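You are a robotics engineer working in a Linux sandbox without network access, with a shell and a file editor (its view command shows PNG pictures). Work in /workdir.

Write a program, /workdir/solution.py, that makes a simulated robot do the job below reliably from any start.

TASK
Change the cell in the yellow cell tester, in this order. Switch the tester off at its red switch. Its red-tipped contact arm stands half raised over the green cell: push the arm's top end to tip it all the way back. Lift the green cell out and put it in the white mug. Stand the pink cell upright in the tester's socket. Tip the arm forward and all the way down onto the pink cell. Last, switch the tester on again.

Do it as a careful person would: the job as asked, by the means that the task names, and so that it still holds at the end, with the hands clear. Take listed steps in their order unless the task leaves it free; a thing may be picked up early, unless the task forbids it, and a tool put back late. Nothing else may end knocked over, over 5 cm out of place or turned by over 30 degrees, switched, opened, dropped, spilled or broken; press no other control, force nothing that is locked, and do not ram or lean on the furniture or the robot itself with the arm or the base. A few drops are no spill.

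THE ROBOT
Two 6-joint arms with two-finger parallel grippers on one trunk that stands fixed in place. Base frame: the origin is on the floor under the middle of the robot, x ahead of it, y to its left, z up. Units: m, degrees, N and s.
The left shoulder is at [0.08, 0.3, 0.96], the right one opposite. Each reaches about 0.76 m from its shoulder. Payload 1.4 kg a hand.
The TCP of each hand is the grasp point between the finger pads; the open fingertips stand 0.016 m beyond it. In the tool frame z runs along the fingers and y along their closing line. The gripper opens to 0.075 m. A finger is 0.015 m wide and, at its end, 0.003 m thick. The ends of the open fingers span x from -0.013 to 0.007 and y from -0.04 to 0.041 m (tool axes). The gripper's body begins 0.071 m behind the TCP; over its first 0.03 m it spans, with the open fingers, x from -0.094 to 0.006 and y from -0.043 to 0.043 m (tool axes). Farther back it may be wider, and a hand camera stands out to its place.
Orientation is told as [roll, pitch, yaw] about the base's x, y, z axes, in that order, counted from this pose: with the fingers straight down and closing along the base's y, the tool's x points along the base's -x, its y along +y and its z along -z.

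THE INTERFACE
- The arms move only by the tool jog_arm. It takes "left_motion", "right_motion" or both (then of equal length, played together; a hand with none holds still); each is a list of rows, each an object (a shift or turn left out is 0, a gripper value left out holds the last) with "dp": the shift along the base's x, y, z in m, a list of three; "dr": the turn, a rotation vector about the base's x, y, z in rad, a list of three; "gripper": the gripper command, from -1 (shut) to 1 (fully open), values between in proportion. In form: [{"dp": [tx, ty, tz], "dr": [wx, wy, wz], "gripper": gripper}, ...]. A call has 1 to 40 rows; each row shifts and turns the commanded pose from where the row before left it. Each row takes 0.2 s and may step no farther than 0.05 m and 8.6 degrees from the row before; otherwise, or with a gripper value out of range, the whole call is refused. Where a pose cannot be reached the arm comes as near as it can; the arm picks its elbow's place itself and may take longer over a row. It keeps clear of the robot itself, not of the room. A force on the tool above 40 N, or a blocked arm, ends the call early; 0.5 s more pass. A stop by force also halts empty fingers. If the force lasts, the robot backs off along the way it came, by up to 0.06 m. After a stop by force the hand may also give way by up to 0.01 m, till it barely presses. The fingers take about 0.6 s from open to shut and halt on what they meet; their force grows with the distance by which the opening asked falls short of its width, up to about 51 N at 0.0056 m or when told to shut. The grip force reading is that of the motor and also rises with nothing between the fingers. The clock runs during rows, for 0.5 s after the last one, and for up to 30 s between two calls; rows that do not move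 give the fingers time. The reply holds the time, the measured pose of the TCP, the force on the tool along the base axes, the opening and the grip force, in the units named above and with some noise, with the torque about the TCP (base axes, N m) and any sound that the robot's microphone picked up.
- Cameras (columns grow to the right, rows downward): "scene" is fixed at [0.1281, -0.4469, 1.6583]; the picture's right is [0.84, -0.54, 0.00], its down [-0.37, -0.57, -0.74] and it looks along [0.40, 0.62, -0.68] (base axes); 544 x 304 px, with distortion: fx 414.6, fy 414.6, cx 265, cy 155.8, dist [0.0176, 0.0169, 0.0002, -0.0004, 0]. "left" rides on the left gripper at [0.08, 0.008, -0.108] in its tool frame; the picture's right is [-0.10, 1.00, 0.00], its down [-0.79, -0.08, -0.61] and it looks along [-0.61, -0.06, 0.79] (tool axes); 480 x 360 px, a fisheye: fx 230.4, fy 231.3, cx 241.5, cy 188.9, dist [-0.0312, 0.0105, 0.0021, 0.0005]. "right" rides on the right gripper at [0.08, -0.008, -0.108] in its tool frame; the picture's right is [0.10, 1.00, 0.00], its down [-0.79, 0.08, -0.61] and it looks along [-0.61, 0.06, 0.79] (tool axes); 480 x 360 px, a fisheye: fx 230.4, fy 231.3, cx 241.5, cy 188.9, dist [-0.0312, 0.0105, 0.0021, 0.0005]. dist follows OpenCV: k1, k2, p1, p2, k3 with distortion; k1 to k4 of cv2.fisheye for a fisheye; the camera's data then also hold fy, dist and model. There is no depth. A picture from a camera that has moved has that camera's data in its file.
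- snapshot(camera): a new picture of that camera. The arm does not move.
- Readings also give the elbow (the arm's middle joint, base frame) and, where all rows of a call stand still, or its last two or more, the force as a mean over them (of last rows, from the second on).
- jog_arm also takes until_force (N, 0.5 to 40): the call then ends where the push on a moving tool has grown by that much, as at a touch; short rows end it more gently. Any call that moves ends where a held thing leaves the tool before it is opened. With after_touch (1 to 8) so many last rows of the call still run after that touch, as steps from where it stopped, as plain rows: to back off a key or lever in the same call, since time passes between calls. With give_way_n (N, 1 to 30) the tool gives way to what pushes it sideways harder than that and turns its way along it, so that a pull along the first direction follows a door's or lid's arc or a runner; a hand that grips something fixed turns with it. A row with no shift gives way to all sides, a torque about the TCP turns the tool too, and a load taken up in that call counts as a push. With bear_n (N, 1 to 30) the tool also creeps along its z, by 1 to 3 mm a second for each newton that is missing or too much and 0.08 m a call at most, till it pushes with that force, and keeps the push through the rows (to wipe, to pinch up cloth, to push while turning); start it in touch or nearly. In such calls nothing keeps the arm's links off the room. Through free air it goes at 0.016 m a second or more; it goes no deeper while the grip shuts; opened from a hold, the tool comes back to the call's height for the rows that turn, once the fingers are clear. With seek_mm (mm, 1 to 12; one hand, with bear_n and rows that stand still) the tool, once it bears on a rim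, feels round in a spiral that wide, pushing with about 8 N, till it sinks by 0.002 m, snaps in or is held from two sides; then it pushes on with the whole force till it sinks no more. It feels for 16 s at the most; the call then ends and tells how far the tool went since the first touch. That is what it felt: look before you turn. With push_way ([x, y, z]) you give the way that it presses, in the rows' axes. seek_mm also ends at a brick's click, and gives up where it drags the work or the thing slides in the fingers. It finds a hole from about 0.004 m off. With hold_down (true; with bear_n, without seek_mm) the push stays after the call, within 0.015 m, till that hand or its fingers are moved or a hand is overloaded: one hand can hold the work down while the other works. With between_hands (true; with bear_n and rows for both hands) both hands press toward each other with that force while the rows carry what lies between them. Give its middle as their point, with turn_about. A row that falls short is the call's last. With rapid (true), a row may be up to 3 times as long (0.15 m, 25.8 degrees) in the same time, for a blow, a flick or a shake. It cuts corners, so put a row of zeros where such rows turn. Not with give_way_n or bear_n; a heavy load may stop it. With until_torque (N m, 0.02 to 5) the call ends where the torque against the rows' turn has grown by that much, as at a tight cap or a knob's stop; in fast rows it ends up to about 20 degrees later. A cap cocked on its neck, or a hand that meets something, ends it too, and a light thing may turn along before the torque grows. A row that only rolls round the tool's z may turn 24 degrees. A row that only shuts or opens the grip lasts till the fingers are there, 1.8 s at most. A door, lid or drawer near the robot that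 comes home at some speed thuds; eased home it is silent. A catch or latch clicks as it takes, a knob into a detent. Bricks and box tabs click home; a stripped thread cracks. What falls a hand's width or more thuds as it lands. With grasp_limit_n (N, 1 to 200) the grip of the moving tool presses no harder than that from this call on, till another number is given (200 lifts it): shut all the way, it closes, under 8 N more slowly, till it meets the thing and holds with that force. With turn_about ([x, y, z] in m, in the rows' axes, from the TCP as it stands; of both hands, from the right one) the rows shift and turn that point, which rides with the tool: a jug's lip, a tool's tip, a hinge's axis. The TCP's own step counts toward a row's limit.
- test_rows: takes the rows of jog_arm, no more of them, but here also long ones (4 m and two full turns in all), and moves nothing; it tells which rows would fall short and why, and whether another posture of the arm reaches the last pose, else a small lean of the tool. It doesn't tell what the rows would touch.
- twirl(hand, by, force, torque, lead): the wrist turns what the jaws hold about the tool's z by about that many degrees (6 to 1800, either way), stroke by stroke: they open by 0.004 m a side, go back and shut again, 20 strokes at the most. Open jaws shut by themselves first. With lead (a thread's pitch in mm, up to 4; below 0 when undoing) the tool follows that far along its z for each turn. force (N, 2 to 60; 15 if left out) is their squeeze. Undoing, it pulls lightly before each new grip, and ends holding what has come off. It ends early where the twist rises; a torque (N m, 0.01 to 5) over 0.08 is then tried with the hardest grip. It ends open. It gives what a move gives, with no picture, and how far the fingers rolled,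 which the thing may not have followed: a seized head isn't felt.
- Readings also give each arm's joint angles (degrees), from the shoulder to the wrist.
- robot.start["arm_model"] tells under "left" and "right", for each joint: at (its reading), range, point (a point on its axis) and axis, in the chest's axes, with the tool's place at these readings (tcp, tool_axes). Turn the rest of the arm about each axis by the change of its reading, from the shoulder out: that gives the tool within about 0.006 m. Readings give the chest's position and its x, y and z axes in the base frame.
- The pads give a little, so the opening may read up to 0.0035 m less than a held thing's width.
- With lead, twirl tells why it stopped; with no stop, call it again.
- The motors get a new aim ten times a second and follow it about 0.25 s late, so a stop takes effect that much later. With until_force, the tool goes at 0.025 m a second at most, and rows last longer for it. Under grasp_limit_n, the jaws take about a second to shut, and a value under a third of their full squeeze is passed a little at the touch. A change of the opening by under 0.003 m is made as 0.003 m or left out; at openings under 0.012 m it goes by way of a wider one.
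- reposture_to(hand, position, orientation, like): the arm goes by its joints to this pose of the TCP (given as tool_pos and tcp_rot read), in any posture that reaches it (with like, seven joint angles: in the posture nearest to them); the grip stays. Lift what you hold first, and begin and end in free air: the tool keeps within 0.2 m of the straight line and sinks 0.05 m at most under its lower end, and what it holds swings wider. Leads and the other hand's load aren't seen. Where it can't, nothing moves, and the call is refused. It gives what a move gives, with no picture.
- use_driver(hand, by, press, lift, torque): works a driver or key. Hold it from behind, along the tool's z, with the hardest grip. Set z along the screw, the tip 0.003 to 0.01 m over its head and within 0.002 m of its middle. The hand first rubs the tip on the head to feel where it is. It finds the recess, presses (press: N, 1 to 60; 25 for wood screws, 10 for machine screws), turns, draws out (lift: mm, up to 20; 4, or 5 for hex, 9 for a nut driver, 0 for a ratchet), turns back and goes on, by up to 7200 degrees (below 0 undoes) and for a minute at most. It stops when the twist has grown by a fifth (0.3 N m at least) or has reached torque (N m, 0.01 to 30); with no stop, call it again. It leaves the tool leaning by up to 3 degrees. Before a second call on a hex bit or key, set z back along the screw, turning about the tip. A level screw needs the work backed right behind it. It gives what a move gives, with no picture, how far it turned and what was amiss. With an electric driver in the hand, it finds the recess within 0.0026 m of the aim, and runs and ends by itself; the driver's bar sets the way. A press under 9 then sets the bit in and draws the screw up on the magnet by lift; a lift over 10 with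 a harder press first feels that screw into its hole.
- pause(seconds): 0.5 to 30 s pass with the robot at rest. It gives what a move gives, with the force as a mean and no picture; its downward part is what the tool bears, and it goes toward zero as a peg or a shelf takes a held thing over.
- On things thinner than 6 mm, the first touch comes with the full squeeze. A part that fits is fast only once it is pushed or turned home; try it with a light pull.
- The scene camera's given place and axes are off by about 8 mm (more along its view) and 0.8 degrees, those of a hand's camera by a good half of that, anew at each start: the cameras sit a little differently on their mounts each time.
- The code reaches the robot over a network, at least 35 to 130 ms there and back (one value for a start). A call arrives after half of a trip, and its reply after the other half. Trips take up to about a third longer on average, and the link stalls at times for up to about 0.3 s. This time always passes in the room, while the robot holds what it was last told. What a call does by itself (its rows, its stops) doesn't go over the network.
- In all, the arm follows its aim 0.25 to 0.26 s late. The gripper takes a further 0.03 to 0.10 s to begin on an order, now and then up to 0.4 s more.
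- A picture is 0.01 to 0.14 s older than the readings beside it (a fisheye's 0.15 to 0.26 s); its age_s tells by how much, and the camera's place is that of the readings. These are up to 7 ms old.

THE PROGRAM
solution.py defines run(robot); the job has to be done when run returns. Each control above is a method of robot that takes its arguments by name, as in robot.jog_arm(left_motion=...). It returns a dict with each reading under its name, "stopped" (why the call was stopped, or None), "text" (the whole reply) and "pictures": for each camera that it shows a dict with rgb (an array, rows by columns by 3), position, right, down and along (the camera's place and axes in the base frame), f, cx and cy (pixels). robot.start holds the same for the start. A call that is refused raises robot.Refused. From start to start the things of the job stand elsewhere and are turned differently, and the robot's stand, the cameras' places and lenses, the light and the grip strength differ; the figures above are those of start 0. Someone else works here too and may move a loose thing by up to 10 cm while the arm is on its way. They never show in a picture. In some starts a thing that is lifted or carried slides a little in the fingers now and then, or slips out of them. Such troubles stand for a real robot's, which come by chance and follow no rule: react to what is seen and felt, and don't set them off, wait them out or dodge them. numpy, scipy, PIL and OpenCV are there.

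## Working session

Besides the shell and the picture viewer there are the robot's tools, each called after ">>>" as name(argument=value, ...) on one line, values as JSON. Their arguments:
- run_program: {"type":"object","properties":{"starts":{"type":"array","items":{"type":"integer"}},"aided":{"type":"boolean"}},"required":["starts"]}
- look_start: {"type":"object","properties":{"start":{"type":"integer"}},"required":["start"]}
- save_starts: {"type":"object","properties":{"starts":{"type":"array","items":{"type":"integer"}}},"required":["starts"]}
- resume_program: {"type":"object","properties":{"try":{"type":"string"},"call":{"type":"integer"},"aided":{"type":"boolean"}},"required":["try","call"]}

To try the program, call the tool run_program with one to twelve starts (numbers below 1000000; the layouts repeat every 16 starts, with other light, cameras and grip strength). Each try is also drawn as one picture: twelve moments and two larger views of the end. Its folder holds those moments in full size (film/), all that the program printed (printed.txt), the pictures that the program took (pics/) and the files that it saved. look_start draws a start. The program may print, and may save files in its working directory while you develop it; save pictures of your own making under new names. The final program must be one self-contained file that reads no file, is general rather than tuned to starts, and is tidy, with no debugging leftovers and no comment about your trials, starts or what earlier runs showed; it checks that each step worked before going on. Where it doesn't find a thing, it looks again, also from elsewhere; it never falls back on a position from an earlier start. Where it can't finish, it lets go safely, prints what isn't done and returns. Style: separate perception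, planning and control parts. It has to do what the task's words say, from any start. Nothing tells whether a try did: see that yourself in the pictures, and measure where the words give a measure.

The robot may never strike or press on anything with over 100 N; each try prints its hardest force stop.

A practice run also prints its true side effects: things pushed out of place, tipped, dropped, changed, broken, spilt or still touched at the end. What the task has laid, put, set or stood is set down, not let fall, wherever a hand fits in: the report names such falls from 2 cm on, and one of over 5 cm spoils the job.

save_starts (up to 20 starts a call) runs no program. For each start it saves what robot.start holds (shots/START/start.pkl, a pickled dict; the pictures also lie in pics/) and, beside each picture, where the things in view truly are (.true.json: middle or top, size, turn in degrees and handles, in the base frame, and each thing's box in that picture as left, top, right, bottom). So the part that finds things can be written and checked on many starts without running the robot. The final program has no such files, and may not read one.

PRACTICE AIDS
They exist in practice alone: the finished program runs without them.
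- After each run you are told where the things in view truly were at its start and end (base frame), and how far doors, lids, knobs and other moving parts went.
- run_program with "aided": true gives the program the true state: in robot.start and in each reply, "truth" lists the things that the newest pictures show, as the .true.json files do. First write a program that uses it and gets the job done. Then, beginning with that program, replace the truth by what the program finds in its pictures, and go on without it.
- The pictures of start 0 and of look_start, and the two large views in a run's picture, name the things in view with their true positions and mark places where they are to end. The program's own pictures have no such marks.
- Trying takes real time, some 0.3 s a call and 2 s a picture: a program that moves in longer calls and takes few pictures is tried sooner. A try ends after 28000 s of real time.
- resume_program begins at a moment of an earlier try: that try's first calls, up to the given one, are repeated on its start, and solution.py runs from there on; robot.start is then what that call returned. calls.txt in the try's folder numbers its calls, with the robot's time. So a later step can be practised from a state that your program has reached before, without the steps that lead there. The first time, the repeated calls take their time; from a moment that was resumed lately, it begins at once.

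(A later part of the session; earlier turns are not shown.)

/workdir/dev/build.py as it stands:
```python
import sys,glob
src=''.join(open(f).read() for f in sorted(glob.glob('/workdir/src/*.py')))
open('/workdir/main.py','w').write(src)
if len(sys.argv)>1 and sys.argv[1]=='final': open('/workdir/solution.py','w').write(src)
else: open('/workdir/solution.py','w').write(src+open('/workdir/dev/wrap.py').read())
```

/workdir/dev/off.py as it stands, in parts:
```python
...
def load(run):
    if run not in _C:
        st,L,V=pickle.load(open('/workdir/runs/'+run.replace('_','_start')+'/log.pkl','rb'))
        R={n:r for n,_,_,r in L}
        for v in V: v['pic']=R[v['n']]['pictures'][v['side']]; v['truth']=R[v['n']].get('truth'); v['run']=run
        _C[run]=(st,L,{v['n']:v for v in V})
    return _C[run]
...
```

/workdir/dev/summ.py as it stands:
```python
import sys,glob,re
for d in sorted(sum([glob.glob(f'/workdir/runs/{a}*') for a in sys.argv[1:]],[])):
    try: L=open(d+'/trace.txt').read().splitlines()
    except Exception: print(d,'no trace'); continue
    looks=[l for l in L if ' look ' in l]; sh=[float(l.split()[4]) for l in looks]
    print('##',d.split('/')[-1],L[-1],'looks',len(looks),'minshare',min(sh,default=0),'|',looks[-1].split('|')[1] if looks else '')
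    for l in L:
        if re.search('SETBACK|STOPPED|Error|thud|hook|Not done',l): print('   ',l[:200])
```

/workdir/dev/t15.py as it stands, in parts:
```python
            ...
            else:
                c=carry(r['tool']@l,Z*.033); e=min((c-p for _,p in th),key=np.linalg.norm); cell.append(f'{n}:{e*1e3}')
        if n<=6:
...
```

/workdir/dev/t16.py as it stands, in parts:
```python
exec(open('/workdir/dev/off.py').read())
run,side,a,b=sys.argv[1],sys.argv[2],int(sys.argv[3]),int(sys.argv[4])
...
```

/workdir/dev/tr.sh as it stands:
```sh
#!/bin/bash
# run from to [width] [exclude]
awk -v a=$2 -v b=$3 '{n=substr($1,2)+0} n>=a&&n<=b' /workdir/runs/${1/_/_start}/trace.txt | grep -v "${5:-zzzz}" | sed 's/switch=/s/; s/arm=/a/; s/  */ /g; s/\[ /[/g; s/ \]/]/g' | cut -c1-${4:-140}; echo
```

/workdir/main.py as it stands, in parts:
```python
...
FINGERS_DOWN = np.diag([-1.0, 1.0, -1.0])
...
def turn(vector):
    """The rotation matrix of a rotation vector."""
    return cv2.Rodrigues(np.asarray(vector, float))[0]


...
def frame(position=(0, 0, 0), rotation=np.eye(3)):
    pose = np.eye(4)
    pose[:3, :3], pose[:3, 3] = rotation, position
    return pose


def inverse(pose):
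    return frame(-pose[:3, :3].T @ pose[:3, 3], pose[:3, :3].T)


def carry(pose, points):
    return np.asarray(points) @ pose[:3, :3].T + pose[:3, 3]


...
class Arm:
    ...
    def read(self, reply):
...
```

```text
truly, at the start (base frame, m): cell tester power switch middle [0.556, 0.061, 0.914], turned to 44.0 degrees (shut 0.0, open 44.0); cell tester contact arm middle [0.644, 0.02, 1.004], turned to 44.9 degrees (shut 0.0, open 100.0); lithium cell middle [0.63, 0.02, 0.943], turned 0.0 degrees; blank mug middle [0.615, -0.128, 0.907], turned 0.0 degrees; lithium cell middle [0.517, 0.17, 0.893], turned 123.0 degrees; cell tester socket top [0.63, 0.02, 0.91], turned -90.0 degrees; lithium cell middle [0.55, 0.21, 0.893], turned 0.0 degrees; memory stick middle [0.556, -0.199, 0.864], turned -80.0 degrees; memory stick middle [0.537, -0.135, 0.864], turned -74.0 degrees; unprogrammed circuit board middle [0.56, 0.53, 0.866], turned -83.0 degrees; ball bearing middle [0.54, -0.55, 0.865], turned 0.0 degrees; cell charger power switch middle [0.687, 0.294, 0.905], turned to -0.0 degrees (shut 0.0, open 44.0); programming jig start button middle [0.679, 0.46, 0.9], slid to -0.0 (shut 0.0, open 0.004); cell tester middle [0.607, 0.02, 0.918], turned -90.0 degrees; electronics bench second drawer middle [0.642, 0.07, 0.746], slid to 0.0 (shut 0.0, open 0.34); cell charger middle [0.757, 0.25, 0.918], turned -90.0 degrees
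truly, at the end (base frame, m): cell tester power switch middle [0.557, 0.062, 0.914], turned to 44.0 degrees (shut 0.0, open 44.0); cell tester contact arm middle [0.635, 0.019, 0.982], turned to 0.3 degrees (shut 0.0, open 100.0); lithium cell middle [0.623, -0.107, 0.896], turned 19.0 degrees; blank mug middle [0.615, -0.128, 0.907], turned 0.0 degrees; lithium cell middle [0.631, 0.019, 0.943], turned 110.0 degrees; cell tester socket top [0.63, 0.02, 0.91], turned -91.0 degrees; lithium cell middle [0.55, 0.21, 0.893], turned 0.0 degrees; memory stick middle [0.556, -0.199, 0.864], turned -80.0 degrees; memory stick middle [0.537, -0.135, 0.864], turned -74.0 degrees; file dock start button middle [0.674, -0.234, 0.9], slid to -0.0 (shut 0.0, open 0.004); cell charger power switch middle [0.687, 0.294, 0.905], turned to -0.0 degrees (shut 0.0, open 44.0); brass nozzle middle [0.54, -0.45, 0.869], turned 0.0 degrees; cell tester middle [0.607, 0.02, 0.918], turned -91.0 degrees; programming jig start button middle [0.679, 0.46, 0.9], slid to -0.0 (shut 0.0, open 0.004); unprogrammed circuit board middle [0.56, 0.53, 0.866], turned -83.0 degrees; cell charger middle [0.757, 0.25, 0.918], turned -90.0 degrees
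truly, parts that move: cell tester power switch turns from 0 (shut) to 44 (open) degrees: 44 at the start, -0 to 44 on the way, 44 at the end; cell tester contact arm turns from 0 (shut) to 100 (open) degrees: 44.9 at the start, 0.1 to 100 on the way, 0.3 at the end; cell charger power switch turns from 0 (shut) to 44 (open) degrees: -0 at the start, -0 to -0 on the way, -0 at the end; programming jig start button slides from 0 (shut) to 4 (open) mm: -0 at the start, -0 to -0 on the way, -0 at the end; electronics bench second drawer slides from 0 (shut) to 340 (open) mm: 0 at the start, 0 to 0 on the way, 0 at the end; electronics bench third drawer slides from 0 (shut) to 340 (open) mm: 0 at the start, 0 to 0 on the way, 0 at the end; coil winder bobbin turns from 0 (shut) to 360 (open) degrees: -0 at the start, -0 to -0 on the way, -0 at the end; file dock start button slides from 0 (shut) to 4 (open) mm: -0 at the start, -0 to -0 on the way, -0 at the end

start 16: the program ran to its end; ended at 245 s after 115 calls; force stops 0; side effects: none; picture: runs/009_start16/film.png
truly, at the start (base frame, m): cell tester power switch middle [0.556, 0.011, 0.914], turned to 44.0 degrees (shut 0.0, open 44.0); cell tester contact arm middle [0.644, -0.03, 1.004], turned to 44.9 degrees (shut 0.0, open 100.0); lithium cell middle [0.63, -0.03, 0.943], turned 0.0 degrees; blank mug middle [0.615, -0.178, 0.907], turned 0.0 degrees; lithium cell middle [0.504, 0.202, 0.893], turned -34.0 degrees; cell tester socket top [0.63, -0.03, 0.91], turned -90.0 degrees; memory stick middle [0.556, -0.249, 0.864], turned -80.0 degrees; memory stick middle [0.537, -0.185, 0.864], turned -74.0 degrees; lithium cell middle [0.55, 0.16, 0.893], turned 0.0 degrees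; unprogrammed circuit board middle [0.56, 0.48, 0.866], turned -83.0 degrees; brass nozzle middle [0.54, -0.5, 0.869], turned 0.0 degrees; file dock start button middle [0.674, -0.284, 0.9], slid to -0.0 (shut 0.0, open 0.004); cell charger power switch middle [0.687, 0.244, 0.905], turned to -0.0 degrees (shut 0.0, open 44.0); programming jig start button middle [0.679, 0.41, 0.9], slid to -0.0 (shut 0.0, open 0.004); pasted circuit board middle [0.56, 0.58, 0.866], turned -90.0 degrees; ball bearing middle [0.54, -0.6, 0.865], turned 0.0 degrees
truly, at the end (base frame, m): cell tester power switch middle [0.557, 0.012, 0.914], turned to 44.0 degrees (shut 0.0, open 44.0); cell tester contact arm middle [0.636, -0.03, 0.982], turned to 0.3 degrees (shut 0.0, open 100.0); blank mug middle [0.615, -0.178, 0.907], turned 0.0 degrees; lithium cell middle [0.632, -0.03, 0.943], turned -52.0 degrees; cell tester socket top [0.631, -0.03, 0.91], turned -91.0 degrees; lithium cell middle [0.55, 0.16, 0.893], turned 0.0 degrees; memory stick middle [0.556, -0.249, 0.864], turned -80.0 degrees; memory stick middle [0.537, -0.185, 0.864], turned -74.0 degrees; file dock start button middle [0.674, -0.284, 0.9], slid to -0.0 (shut 0.0, open 0.004); cell charger power switch middle [0.687, 0.244, 0.905], turned to -0.0 degrees (shut 0.0, open 44.0); unprogrammed circuit board middle [0.56, 0.48, 0.866], turned -83.0 degrees; cell tester middle [0.608, -0.03, 0.918], turned -91.0 degrees; brass nozzle middle [0.54, -0.5, 0.869], turned 0.0 degrees; cell charger middle [0.757, 0.2, 0.918], turned -90.0 degrees; cell charger left contact arm middle [0.828, 0.245, 1.014], turned to 100.0 degrees (shut 0.0, open 100.0); cell charger right contact arm middle [0.828, 0.155, 1.014],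 turned to 100.0 degrees (shut 0.0, open 100.0)
truly, parts that move: cell tester power switch turns from 0 (shut) to 44 (open) degrees: 44 at the start, -0 to 44 on the way, 44 at the end; cell tester contact arm turns from 0 (shut) to 100 (open) degrees: 44.9 at the start, 0.1 to 100 on the way, 0.3 at the end; file dock start button slides from 0 (shut) to 4 (open) mm: -0 at the start, -0 to -0 on the way, -0 at the end; cell charger power switch turns from 0 (shut) to 44 (open) degrees: -0 at the start, -0 to -0 on the way, -0 at the end; programming jig start button slides from 0 (shut) to 4 (open) mm: -0 at the start, -0 to -0 on the way, -0 at the end; electronics bench second drawer slides from 0 (shut) to 340 (open) mm: 0 at the start, 0 to 0 on the way, 0 at the end; cell charger right contact arm turns from 0 (shut) to 100 (open) degrees: 100 at the start, 100 to 100 on the way, 100 at the end; cell charger left contact arm turns from 0 (shut) to 100 (open) degrees: 100 at the start, 100 to 100 on the way, 100 at the end

start 17: the program ran to its end; ended at 248 s after 127 calls; force stops 0; side effects: none; picture: runs/009_start17/film.png
truly, at the start (base frame, m): cell tester power switch middle [0.556, 0.011, 0.914], turned to 44.0 degrees (shut 0.0, open 44.0); cell tester contact arm middle [0.644, -0.03, 1.004], turned to 44.9 degrees (shut 0.0, open 100.0); lithium cell middle [0.63, -0.03, 0.943], turned 0.0 degrees; blank mug middle [0.615, -0.178, 0.907], turned 0.0 degrees; lithium cell middle [0.598, 0.102, 0.893], turned 88.0 degrees; cell tester socket top [0.63, -0.03, 0.91], turned -90.0 degrees; memory stick middle [0.556, -0.249, 0.864], turned -80.0 degrees; memory stick middle [0.537, -0.185, 0.864], turned -74.0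 degrees; lithium cell middle [0.55, 0.16, 0.893], turned 0.0 degrees; brass nozzle middle [0.54, -0.5, 0.869], turned 0.0 degrees; unprogrammed circuit board middle [0.56, 0.48, 0.866], turned -83.0 degrees; file dock start button middle [0.674, -0.284, 0.9], slid to -0.0 (shut 0.0, open 0.004); cell charger power switch middle [0.687, 0.244, 0.905], turned to -0.0 degrees (shut 0.0, open 44.0); programming jig start button middle [0.679, 0.41, 0.9], slid to -0.0 (shut 0.0, open 0.004); pasted circuit board middle [0.56, 0.58, 0.866], turned -90.0 degrees; ball bearing middle [0.54, -0.6, 0.865], turned 0.0 degrees
truly, at the end (base frame, m): cell tester power switch middle [0.557, 0.012, 0.914], turned to 44.0 degrees (shut 0.0, open 44.0); cell tester contact arm middle [0.636, -0.03, 0.982], turned to 0.3 degrees (shut 0.0, open 100.0); blank mug middle [0.615, -0.178, 0.907], turned 0.0 degrees; lithium cell middle [0.631, -0.032, 0.943], turned 78.0 degrees; cell tester socket top [0.631, -0.03, 0.91], turned -91.0 degrees; lithium cell middle [0.55, 0.16, 0.893], turned 0.0 degrees; memory stick middle [0.556, -0.249, 0.864], turned -80.0 degrees; memory stick middle [0.537, -0.185, 0.864], turned -74.0 degrees; file dock start button middle [0.674, -0.284, 0.9], slid to -0.0 (shut 0.0, open 0.004); cell charger power switch middle [0.687, 0.244, 0.905], turned to -0.0 degrees (shut 0.0, open 44.0); brass nozzle middle [0.54, -0.5, 0.869], turned 0.0 degrees; cell tester middle [0.608, -0.03, 0.918], turned -91.0 degrees; unprogrammed circuit board middle [0.56, 0.48, 0.866], turned -83.0 degrees; programming jig start button middle [0.679, 0.41, 0.9], slid to -0.0 (shut 0.0, open 0.004); cell charger middle [0.757, 0.2, 0.918], turned -90.0 degrees; cell charger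 left contact arm middle [0.828, 0.245, 1.014], turned to 100.0 degrees (shut 0.0, open 100.0)
truly, parts that move: cell tester power switch turns from 0 (shut) to 44 (open) degrees: 44 at the start, 0 to 44 on the way, 44 at the end; cell tester contact arm turns from 0 (shut) to 100 (open) degrees: 44.9 at the start, 0.1 to 100 on the way, 0.3 at the end; file dock start button slides from 0 (shut) to 4 (open) mm: -0 at the start, -0 to -0 on the way, -0 at the end; cell charger power switch turns from 0 (shut) to 44 (open) degrees: -0 at the start, -0 to -0 on the way, -0 at the end; programming jig start button slides from 0 (shut) to 4 (open) mm: -0 at the start, -0 to -0 on the way, -0 at the end; electronics bench second drawer slides from 0 (shut) to 340 (open) mm: 0 at the start, 0 to 0 on the way, 0 at the end; cell charger right contact arm turns from 0 (shut) to 100 (open) degrees: 100 at the start, 100 to 100 on the way, 100 at the end; cell charger left contact arm turns from 0 (shut) to 100 (open) degrees: 100 at the start, 100 to 100 on the way, 100 at the end
```

```bash
cd /workdir && python3 dev/summ.py 009 | sed 's/switch=/s/; s/arm=/a/; s/s real.*cpu//' ; cp -r src /workdir/dev/src_009; python3 dev/build.py final; cp solution.py dev/solution_009_final.py; python3 dev/build.py; bash dev/tr.sh 008_3 60 100 140 "find [bmp].*None"
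```

```text
## 009_start11 [119] end 14:07:42 612  looks 39 minshare 0.8 |  s44.0 a0.3 c609,-162,897 m615,-178,907 c631,-30,943 c550,160,893
## 009_start12 [126] end 14:07:00 665  looks 41 minshare 0.84 |  s44.0 a0.3 c623,-158,896/37 m615,-178,907 c633,-30,943 c550,160,893
## 009_start13 [112] end 14:06:26 631  looks 38 minshare 0.74 |  s44.0 a0.3 c613,-159,873/90 m615,-178,907 c633,-31,943 c550,160,893
## 009_start14 [120] end 14:09:45 634  looks 39 minshare 0.69 |  s44.0 a0.3 c613,-159,873/90 m614,-178,907 c629,-29,943 c550,160,893
## 009_start15 [118] end 14:07:40 611  looks 41 minshare 0.77 |  s44.0 a0.3 c623,-107,896/36 m615,-128,907 c631,19,943 c550,210,893
## 009_start16 [115] end 14:09:16 606  looks 38 minshare 0.83 |  s44.0 a0.3 c613,-157,873/90 m615,-178,907 c632,-30,943 c550,160,893
## 009_start17 [127] end 14:07:53 623  looks 41 minshare 0.68 |  s44.0 a0.3 c614,-158,873/90 m615,-178,907 c631,-32,943 c550,160,893
## 009_start4 [127] end 14:07:37 702  looks 42 minshare 0.8 |  s44.0 a0.3 c625,-156,897/32 m615,-178,907 c632,-30,943 c550,160,893
## 009_start5 [124] end 14:08:24 657  looks 41 minshare 0.0 |  s44.0 a0.3 c623,-155,896/38 m615,-178,907 c630,-29,943 c550,160,893
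## 009_start6 [111] end 14:09:01 593  looks 38 minshare 0.83 |  s44.0 a0.3 c609,-160,897 m615,-178,907 c631,-30,943 c550,160,893
## 009_start8 [121] end 14:06:59 664  looks 39 minshare 0.85 |  s44.0 a0.3 c608,-161,897 m615,-178,907 c632,-30,943 c550,160,893
## 009_start9 [124] end 14:09:20 609  looks 43 minshare 0.81 |  s44.0 a0.3 c624,-105,896/36 m615,-128,907 c633,20,943 c550,210,893
[60] look l 243 0.93 [0. -0.3 0.7] 0.4 | s-0.0 a100.0 c613,-157,873/90 m615,-178,907 c608,82,922 c550,160,893
[60] cell pink [-23.6 112.7 30.] tilt [1. -0.4] moved [-0.8 0.2 -0.2]
[61] travel l [-0.2 -0.1 151.6] h-30 p60 gap [-1.2 -0.3 1.7] 0.7 F[-6.6 4.2 -1.9]
[62] travel r [-119.6 -83.5 209.9] h39 p45 gap [-0.4 -0.6 -0.6] 0.2 F[-4. -2.1 -2.8]
[63] look r 199 0.91 [0.3 -1.5 0.8] 0.8 | s-0.0 a100.0 c613,-157,873/90 m615,-178,907 c632,-31,988 c550,160,893
[64] look l 204 0.89 [0.6 -1. -2.1] 0.5 | s-0.0 a100.0 c613,-157,873/90 m615,-178,907 c632,-31,988 c550,160,893
[65] look r 199 0.92 [0.1 -0.2 -0.1] 0.1 | s-0.0 a100.0 c613,-157,873/90 m615,-178,907 c632,-31,988 c550,160,893
[65] cell pink [2.3 -1. 95.2] tilt [-0.2 0.1] moved [0.9 -0.5 -0.]
[66] slide l [-0.5 0.1 132.6] h-30 p60 gap [0.6 0.1 6.1] 0.8 F[6.5 -4.1 1.5]
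[67] look l 266 0.95 [-0.2 -0.4 -0.4] 0.2 | s-0.0 a100.0 c613,-157,873/90 m615,-178,907 c628,-30,966/1 c550,160,893
[68] look r 204 0.93 [0.3 0.2 0.1] 0.1 | s-0.0 a100.0 c613,-157,873/90 m615,-178,907 c628,-30,966/1 c550,160,893
[68] cell pink [-2.3 0.5 73.6] tilt [1.5 -0.8] moved [-0.8 0.5 -0.]
[70] settle 2 gap [-0.3 -0.2 0.1] 1.0 F[-4.4 2.3 -1.7]
[71] look l 235 0.94 [0. -0.1 -0.2] 0.3 | s-0.0 a100.0 c613,-157,873/90 m615,-178,907 c631,-31,972 c550,160,893
[72] look r 198 0.92 [0. 0.1 0.3] 0.0 | s-0.0 a100.0 c613,-157,873/90 m615,-178,907 c631,-31,972 c550,160,893
[72] cell pink [0.3 -0. 79.7] tilt [0.2 -0.2] moved [0. 0. -0.]
[73] slide l [0. -0.4 101.6] h-30 p60 gap [-1.4 0.2 -23.7] 2.1 F[3.9 -3.1 4.9]
[81] press 8 gap [-2.5 1.3 -22.1] 2.7 F[-9.4 6.5 5.1] along 22.1
[82] look l 256 0.94 [-0.1 0.3 3.1] 0.4 | s-0.0 a100.0 c613,-157,873/90 m615,-178,907 c633,-31,967/1 c550,160,893
[82] SETBACK the pink cell has not gone into the socket
[83] slide l [2.5 -1.4 196.9] h-30 p63 gap [-0.4 0.2 0.9] 0.2 F[-5.5 5. -3.5]
[84] travel l [-192.6 280. 220.] h-21 p38 gap [-0.3 0.6 -2.3] 0.8 F[2.6 -0.8 0.2]
[85] grip r 0.0283 0.0283
[86] slide r [-115.9 -81.9 283.8] h39 p46 gap [-0. -0.5 -0.4] 0.3 F[-5.9 -1.6 -5.]
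[87] travel r [-189.1 -224. 212.9] h20 p35 gap [-0.1 -0.1 -1.2] 0.5 F[-0.6 0.9 -1.3]
[88] search (122, 0.87, '[-0.5 -1.8 -2.6]')
[89] search (128, 0.88, '[3.2 -3.1 -2.7]')
[89] measure contact 99.9
[89] find blue [-79.7 190.2 0.2] 23 0.87
[89] find blue [-80.4 190.5 0.4] 17 0.89
[89] find mug [-15.3 -129.8 1.] 56 0.97
[89] survey {'blue': '[-79.7 190.2 0.2]', 'mug': '[-15.3 -129.8 1.]'} | s-0.0 a100.0 c613,-157,873/90 m615,-178,907 c431,252,1065/24 c550,16
[89] ===== stand the pink cell in the socket
[90] look l 122 0.87 [0.1 0.1 0.] 0.0 | s-0.0 a100.0 c613,-157,873/90 m615,-178,907 c431,252,1065/24 c550,160,893
[90] cell pink [-211.4 287.5 176.4] tilt [20.2 -5.8] moved [-1.5 0.7 0.5]
[91] travel l [1.1 -1.1 151.7] h-29 p60 gap [-0.3 0.8 -1.6] 0.3 F[-4.5 2.8 -0.6]
[92] travel r [-120.4 -82.4 209.9] h38 p45 gap [-0.5 -0.6 -1.5] 0.1 F[-4.5 -2.8 -2.]
[93] look r 199 0.93 [2.2 -2.8 -2.8] 0.5 | s-0.0 a100.0 c613,-157,873/90 m615,-178,907 c632,-32,988/3 c550,160,893
[94] look l 208 0.92 [0.7 -1. -5.1] 0.7 | s-0.0 a100.0 c613,-157,873/90 m615,-178,907 c632,-32,988/3 c550,160,893
[95] look r 201 0.93 [0.2 -0.4 -0.2] 0.1 | s-0.0 a100.0 c613,-157,873/90 m615,-178,907 c632,-32,988/3 c550,160,893
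[95] cell pink [1.6 -1.6 95.6] tilt [0.6 -1.] moved [0.4 -0.3 0.1]
[96] slide l [-0.1 -0.4 132.6] h-29 p61 gap [-0.9 -1.6 3.1] 0.4 F[4.3 -3.5 0.4]
[97] look l 241 0.92 [-0.3 -0.4 -0.4] 0.0 | s-0.0 a100.0 c613,-157,873/90 m615,-178,907 c630,-29,969/2 c550,160,893
[98] look r 201 0.93 [0.3 0.2 -0.] 0.1 | s-0.0 a100.0 c613,-157,873/90 m615,-178,907 c630,-29,969/2 c550,160,893
[98] cell pink [-0.1 1.7 76.4] tilt [0.3 -0.3] moved [-0.5 0.2 -0.1]
[100] settle 2 gap [-0.3 0.2 -1.2] 0.9 F[5.1 -1.9 1.9]
```

```bash
cd /workdir && cat > dev/trouble.py <<'EOF'
import sys,glob,pickle,numpy as np
from scipy.spatial.transform import Rotation
np.set_printoptions(precision=1,suppress=True,linewidth=200)
for d in sorted(sum([glob.glob(f'/workdir/runs/{a}*') for a in sys.argv[1:]],[])):
    try: st,L,V=pickle.load(open(d+'/log.pkl','rb'))
    except Exception: continue
    prev={};out=[];rel={}
    for n,name,k,r in L:
        if name=='snapshot' or 'truth' not in r: continue
        cells=[t for t in r['truth'] if t['name']=='lithium cell']
        cur={t['name']:(np.array(t['centre']),t.get('yaw',0)) for t in r['truth'] if t['name'] in('blank mug','cell tester')}
        for key,(c,y) in cur.items():
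            if key in prev and (np.linalg.norm(c-prev[key][0])>.0019 or abs(y-prev[key][1])>2): out.append(f"{n}:{key[-6:]} {(c-prev[key][0])*1e3} {y-prev[key][1]:.0f}")
        prev.update(cur)
        for s in('left','right'):
            if .012<r[s+'_opening']<.019 and cells:
                p=np.array(r[s+'_tool_pos']); R=Rotation.from_euler('xyz',r[s+'_tcp_rot'],degrees=True).as_matrix()
                c=min(cells,key=lambda t:np.linalg.norm(t['centre']-p)); v=(c['centre']-p)@R
                if np.linalg.norm(v)<.06:
                    if s in rel and np.linalg.norm(v-rel[s])>.007: out.append(f"{n}:slide {s} {(v-rel[s])*1e3}")
                    rel[s]=v
            else: rel.pop(s,None)
        for key in r:
            if key=='heard' and r[key]!='click': out.append(f"{n}:{r[key]}")
    print(d.split('/')[-1],*out)
EOF
python3 dev/trouble.py 007 008 009; grep -h " cell " runs/009*/trace.txt | sed 's/.*moved//' | tr -d '[]' | awk '{d=sqrt($1*$1+$2*$2+$3*$3); if(d>2.5) print d}' | sort -n | tr '\n' ' '; python3 -c "
import pickle
st,L,V=pickle.load(open('/workdir/runs/009_start4/log.pkl','rb'))
print([t for t in st['truth'] if t['name']=='lithium cell'])"
```

```text
007_start1
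007_start10 42:slide right [10.4  4.9  4.6]
007_start2 96:tester [-3.  0.  0.] 3
007_start7 49:nk mug [-4.  5.  0.] -9 111:tester [-2.  0.  0.] 0 112:tester [2. 0. 0.] 0
008_start10 98:tester [-3.  0.  1.] 0
008_start3
009_start11 59:slide left [-5.   5.   0.5]
009_start12
009_start13
009_start14
009_start15 87:tester [-3.  0.  1.] 0 88:tester [ 2.  0. -1.] -1
009_start16
009_start17
009_start4 46:slide right [-9.6 -2.3 -2.3]
009_start5 56:slide left [-3.4  8.3  4. ] 83:tester [-2.  0.  1.] 0 84:tester [ 2.  0. -1.] 0
009_start6
009_start8
009_start9
2.502 2.84605 2.90861 3.29545 3.32265 3.80263 4.7676 28 28 29 29 29 30 30 31 31 33 33 34 44 45 45 47 47 48 48 49 49 50 53 55 [{'name': 'lithium cell', 'centre': [0.63, -0.03, 0.943], 'size': [0.018, 0.018, 0.066], 'yaw': 0.0, 'tilt': 0, 'foot_top_z': [0.91, 0.975]}, {'name': 'lithium cell', 'centre': [0.512, 0.211, 0.893], 'size': [0.018, 0.018, 0.066], 'yaw': 141.0, 'tilt': 0, 'foot_top_z': [0.86, 0.925]}, {'name': 'lithium cell', 'centre': [0.55, 0.16, 0.893], 'size': [0.018, 0.018, 0.066], 'yaw': 0.0, 'tilt': 0, 'foot_top_z': [0.86, 0.925]}]
```

```bash
cd /workdir && bash dev/tr.sh 009_4 43 49 120 "find [bmp].*None"; grep -h -A3 "grip . 0 0.01[3-6]" runs/00[89]*/trace.txt | grep -A1 "grip . 0 0.01[3-6]" | grep slide | sed 's/  */ /g' | cut -c1-110;  grep -h -A12 "grip . 0 0.01[3-6]" runs/00[89]*/trace.txt | grep "measure contact" | tr '\n' ' '; grep -B3 -A3 " 0 0.00 " runs/009_start5/trace.txt | cut -c1-120
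```

```text
[43] look r 190 0.81 [-0.6 -0.5 2.1] 0.4 | s-0.0 a99.7 c613,-159,1009/10 m615,-178,907 c512,211,893 c550,160,893
[43] cell green [-23. -130.5 116.3] tilt [9.8 1.3] moved [0.9 0.2 -0.2]
[43] find mug [-15.8 -129.2 -0.1] 71 1.00
[44] settle 1 gap [0.2 0.4 -1.2] 0.4 F[-2. 0.2 -0.1]
[45] look r 197 0.80 [0.1 0. 0.2] 0.1 | s-0.0 a99.7 c615,-159,1003/10 m615,-178,907 c512,211,893 c550,160,893
[45] cell green [-21.4 -130. 110.9] tilt [9.4 1.] moved [0.3 0.2 -0.1]
[45] find mug [-16. -129.3 0.1] 74 0.99
[46] slide r [-6.3 -127. 88.2] h13 p40 gap [-0.4 -0.7 -4.4] 0.6 F[0.6 -0.4 0.8]
[46] settle 0 gap [-0.4 -0.7 -4.4] 0.6 F[0.6 -0.4 0.8]
[47] slide r [-6.3 -127. 73.2] h13 p40 gap [-0.1 0. -13.9] 1.5 F[-0.6 1.4 0.5]

[99] slide l [-14.7 0. 155.4] h0 p75 gap [-2.3 0.6 -8.8] 1.7 F[ 4.4 -1.2 1.4]
[119] slide r [-14.6 0. 155.8] h0 p70 gap [-4.2 -0.8 -4.8] 1.3 F[5.3 2.2 1.5]
[88] slide r [-14.6 0. 155.8] h0 p70 gap [-5.8 -0.9 -8.6] 1.9 F[5.5 2. 0. ]
[98] slide r [-14.6 0. 155.8] h0 p70 gap [-1.7 -0.6 -4.2] 0.9 F[6.2 2.1 1.6]
[84] slide r [-14.6 0. 155.8] h0 p70 gap [-3.2 -0.3 -2.9] 0.8 F[6.1 3.7 2.1]
[86] slide r [-14.7 0. 155.4] h0 p75 gap [ -5.7 -0.1 -10.5] 2.2 F[5.8 3.2 0.8]
[88] slide l [-14.6 0. 155.8] h0 p70 gap [-3. 2.4 -7.9] 1.7 F[ 6.5 -2.7 0.5]
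[84] slide r [-14.6 0. 155.8] h0 p70 gap [-3.4 -1.1 -7.2] 1.2 F[6.7 2.6 0.4]
[95] slide r [-14.6 0. 155.8] h0 p70 gap [-3.4 0. -8. ] 1.2 F[5.3 2.9 1.4]
[96] slide r [-14.7 0. 155.4] h0 p75 gap [-3.7 1.5 -7.3] 1.2 F[5.2 1.7 0.4]
[84] slide r [-14.6 0. 155.8] h0 p70 gap [-6.4 -0.7 -7.4] 2.2 F[5.2 2.8 1.1]
[83] slide r [-14.6 0. 155.8] h0 p70 gap [-2.8 -0.1 -9.5] 1.5 F[6.3 3.4 1.4]
[89] slide r [-14.6 0. 155.8] h0 p70 gap [-4.2 -0.4 -6.6] 1.2 F[6.1 3.6 1.4]
[93] slide l [-14.6 0. 155.8] h0 p70 gap [ -3.3 1.5 -12.7] 2.5 F[ 5.2 -3.3 1.4]
[104] measure contact 49.0 [107] measure contact 48.1 [124] measure contact 46.9 [127] measure contact 46.8 [93] measure contact 48.2 [96] measure contact 48.1 [103] measure contact 43.6 [106] measure contact 43.3 [89] measure contact 38.7 [92] measure contact 38.4 [91] measure contact 49.6 [94] measure contact 49.6 [93] measure contact 46.8 [96] measure contact 46.2 [89] measure contact 45.6 [92] measure contact 45.6 [100] measure contact 48.7 [103] measure contact 48.2 [101] measure contact 48.9 [104] measure contact 48.4 [89] measure contact 74.6 [92] measure contact 49.2 [88] measure contact 47.2 [91] measure contact 47.1 [94] measure contact 47.1 [97] measure contact 47.2 [98] measure contact 49.0 [101] measure contact 48.6 [49] look l 108 0.86 [  4.8  -0.  -10.8] 1.6 | switch=-0.0 arm=100.0 c623,-155,896/38 m615,-178,907 c596,260,893 c550,16
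[49] find pink [-36.3 292.9   0.4] 48 0.88
[50] slide l [-36.3 292.9  52.4] h-5 p60 gap [1.1 0.2 1.5] 0.3 F[-4.3 -0.2  0.1]
[51] look l 0 0.00 [0. 0. 0.] 0.0 | switch=-0.0 arm=100.0 c623,-155,896/38 m615,-178,907 c596,260,893 c550,160,893
[51] find pink [-36.  293.1   0.8] 59 0.72
[52] grip l 0 0.0173
[53] slide l [-36.1 291.8  81.8] h-5 p60 gap [ 2.3 -0.3  7.5] 1.3 F[ 0.5  0.2 -3.5]
```

```bash
cd /workdir && bash dev/tr.sh 009_4 47 52 120 "find [bmp].*None"; for r in runs/00[89]*; do echo -n "$(basename $r): "; grep -B1 "grip . 0.0219" $r/trace.txt | head -1 | sed 's/  */ /g' | cut -c1-80; done; python3 - <<'EOF'
import glob,pickle,numpy as np
for d in sorted(glob.glob('/workdir/runs/00[89]*')):
    st,L,V=pickle.load(open(d+'/log.pkl','rb'))
    for i,(n,name,k,r) in enumerate(L):
        if name=='jog_arm' and abs(k.get('right_motion',[{}])[0].get('gripper',9)+0.416)<.01:
            o=[]
            for j in(i-1,i,i+1):
                c=[t for t in L[j][3]['truth'] if t['name']=='lithium cell' and t['centre'][1]<-.03+.1*('_start10' in d)+.05*(d[-2:] in('t9','15'))-.05]
                o.append(c and (round(c[0]['foot_top_z'][0]*1e3-864.5),c[0]['tilt']))
            print(d[-11:],o)
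EOF
```

```text
[47] slide r [-6.3 -127. 73.2] h13 p40 gap [-0.1 0. -13.9] 1.5 F[-0.6 1.4 0.5]
[51] press 4 gap [-1.4 0.1 -1.2] 0.3 F[-3.3 -1. -0.1] along 1.2
[52] grip r 0.0219 0.0222

008_start10: [50] press 0 gap [-0.4 -0.3 2.3] 0.4 F[7.4 3.3 0.4] along -2.3
008_start3: [45] press 0 gap [-0. 0.9 2.5] 0.2 F[ 1. -0.1 -0.9] along -2.5
009_start11: [43] press 0 gap [1. 0.5 1.7] 0.1 F[6.2 1. 0.7] along -1.7
009_start12: [47] press 0 gap [ 0.5 -0.5 1.2] 0.3 F[ 4.8 0.6 -0.2] along -1.2
009_start13: [47] press 0 gap [0.6 0.1 1.5] 0.3 F[9. 2.6 0.7] along -1.5
009_start14: [45] press 1 gap [ 0.9 -0.5 -1. ] 0.2 F[-5.7 -1.9 -2.4] along 1.0
009_start15: [46] press 0 gap [-0.4 0.5 2.4] 0.2 F[6.8 1.8 0. ] along -2.4
009_start16: [45] press 0 gap [-0.6 -0.4 0.8] 0.2 F[7.5 2.1 0.5] along -0.8
009_start17: [53] press 0 gap [-0.5 0.1 1.4] 0.4 F[0.3 0.7 1. ] along -1.4
009_start4: [51] press 4 gap [-1.4 0.1 -1.2] 0.3 F[-3.3 -1. -0.1] along 1.2
009_start5: [43] press 0 gap [-0.3 0.3 2.5] 0.4 F[6. 1.8 0.9] along -2.5
009_start6: [42] press 0 gap [ 0.4 -0.3 2.5] 0.3 F[-1.4 -0.8 -0.5] along -2.5
009_start8: [48] press 0 gap [ 1.3 -0.2 2.9] 0.3 F[-3. -1. -1.1] along -2.9
009_start9: [46] press 0 gap [0.7 0.7 2.9] 0.5 F[6.7 2.9 0.7] along -2.9
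008_start10 [(16, 26), (-2, 39), (-2, 39)]
/008_start3 [(8, 20), (-2, 90), (-2, 90)]
009_start11 [(10, 15), (0, 0), (0, 0)]
009_start12 [(8, 19), (0, 37), (0, 37)]
009_start13 [(8, 20), (-2, 90), (-2, 90)]
009_start14 [(10, 20), (-2, 90), (-2, 90)]
009_start15 [(10, 25), (0, 36), (0, 36)]
009_start16 [(8, 20), (-2, 90), (-2, 90)]
009_start17 [(10, 20), (-2, 90), (-2, 90)]
/009_start4 [(10, 20), (-2, 32), (-2, 32)]
/009_start5 [(8, 20), (-2, 38), (-2, 38)]
/009_start6 [(8, 15), (0, 0), (0, 0)]
/009_start8 [(6, 13), (0, 0), (0, 0)]
/009_start9 [(14, 20), (-2, 36), (-2, 36)]
```

```bash
cd /workdir && cat > dev/t17.py <<'EOF'
exec(open('/workdir/dev/off.py').read())
def work(T,prev=[None]):
    s=[t for t in T if t['name']=='cell tester socket']
    if s: prev[0]=(np.array(s[0]['top'])-[0,0,.05], turn(Z*np.radians(s[0]['yaw']+90)))
    return prev[0]
for d in sorted(sum([glob.glob(f'/workdir/runs/{a}*') for a in sys.argv[2:]],[])):
    run=d.split('/')[-1].replace('_start','_'); st,L,V=load(run); last=None; out=[]; work(st['truth'])
    for n,name,k,r in L:
        if n in V and V[n]['holds']==sys.argv[1]: last=V[n]; out=[]
        elif name=='jog_arm' and last is not None and last['side']+'_motion' in k:
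            s=last['side']
            if r[s+'_opening']>.02: break
            rd=frame(r[s+'_tool_pos'],Rotation.from_euler('xyz',r[s+'_tcp_rot'],degrees=True).as_matrix()@FINGERS_DOWN)
            tool=last['base']@rd@inverse(last['base']@last['reading'])@last['tool']
            c=carry(tool@last['load'],Z*.033); o,Rz=work(r['truth'])
            e=min([(np.array(t['centre'])-o)@Rz-c for t in r['truth'] if t['name']=='lithium cell'],key=np.linalg.norm)
            out.append(f'{n}:{e*1e3}')
    print(run,*out)
EOF
python3 dev/t17.py green 008 009 | sed 's/  */ /g'
```

```text
008_10 47:[-1.2 -1.9 0.7] 48:[-1.9 -1. 1.2] 49:[-1.9 -1.2 0.6] 50:[-1.6 -0.4 0.7]
008_3 44:[-1.4 0.9 1.2] 45:[-0.4 -1. 0.5]
009_11 42:[ 0.5 2.1 -0.7] 43:[ 1.1 -1.3 -1.9]
009_12 46:[ 1.1 1.6 -2.2] 47:[ 1.4 0.8 -2.9]
009_13 46:[ 0.7 -1.4 0.2] 47:[ 0.9 -0.8 -0.4]
009_14 43:[ 0.2 2.1 -0.7] 44:[ 1.6 -0.6 -1. ] 45:[ 1.3 -0.7 -1.2]
009_15 45:[ 1.6 1.3 -2.9] 46:[ 1.6 1. -2.2]
009_16 44:[ 1.2 1.1 -0.4] 45:[ 0.3 1. -1.3]
009_17 52:[-0.6 1.1 0.7] 53:[-0.5 1. 0.9]
009_4 46:[-2.3 -2.2 -6.7] 47:[ 0.9 1.9 -4.3] 48:[ 0.3 1.6 -4.6] 49:[ 0.2 1.4 -4.7] 50:[ 0.7 1.8 -5. ] 51:[ 0.3 1.6 -4.6]
009_5 42:[-0.3 1.2 1. ] 43:[-0.1 -1.5 0.1]
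009_6 41:[ 1.3 1.2 -2.1] 42:[ 2.1 -0.9 -1.7]
009_8 47:[-0.1 0.9 -0.8] 48:[ 0.3 1.1 -0.9]
009_9 45:[ 0.5 -0.6 1. ] 46:[ 0.5 -0.4 -0.5]
```

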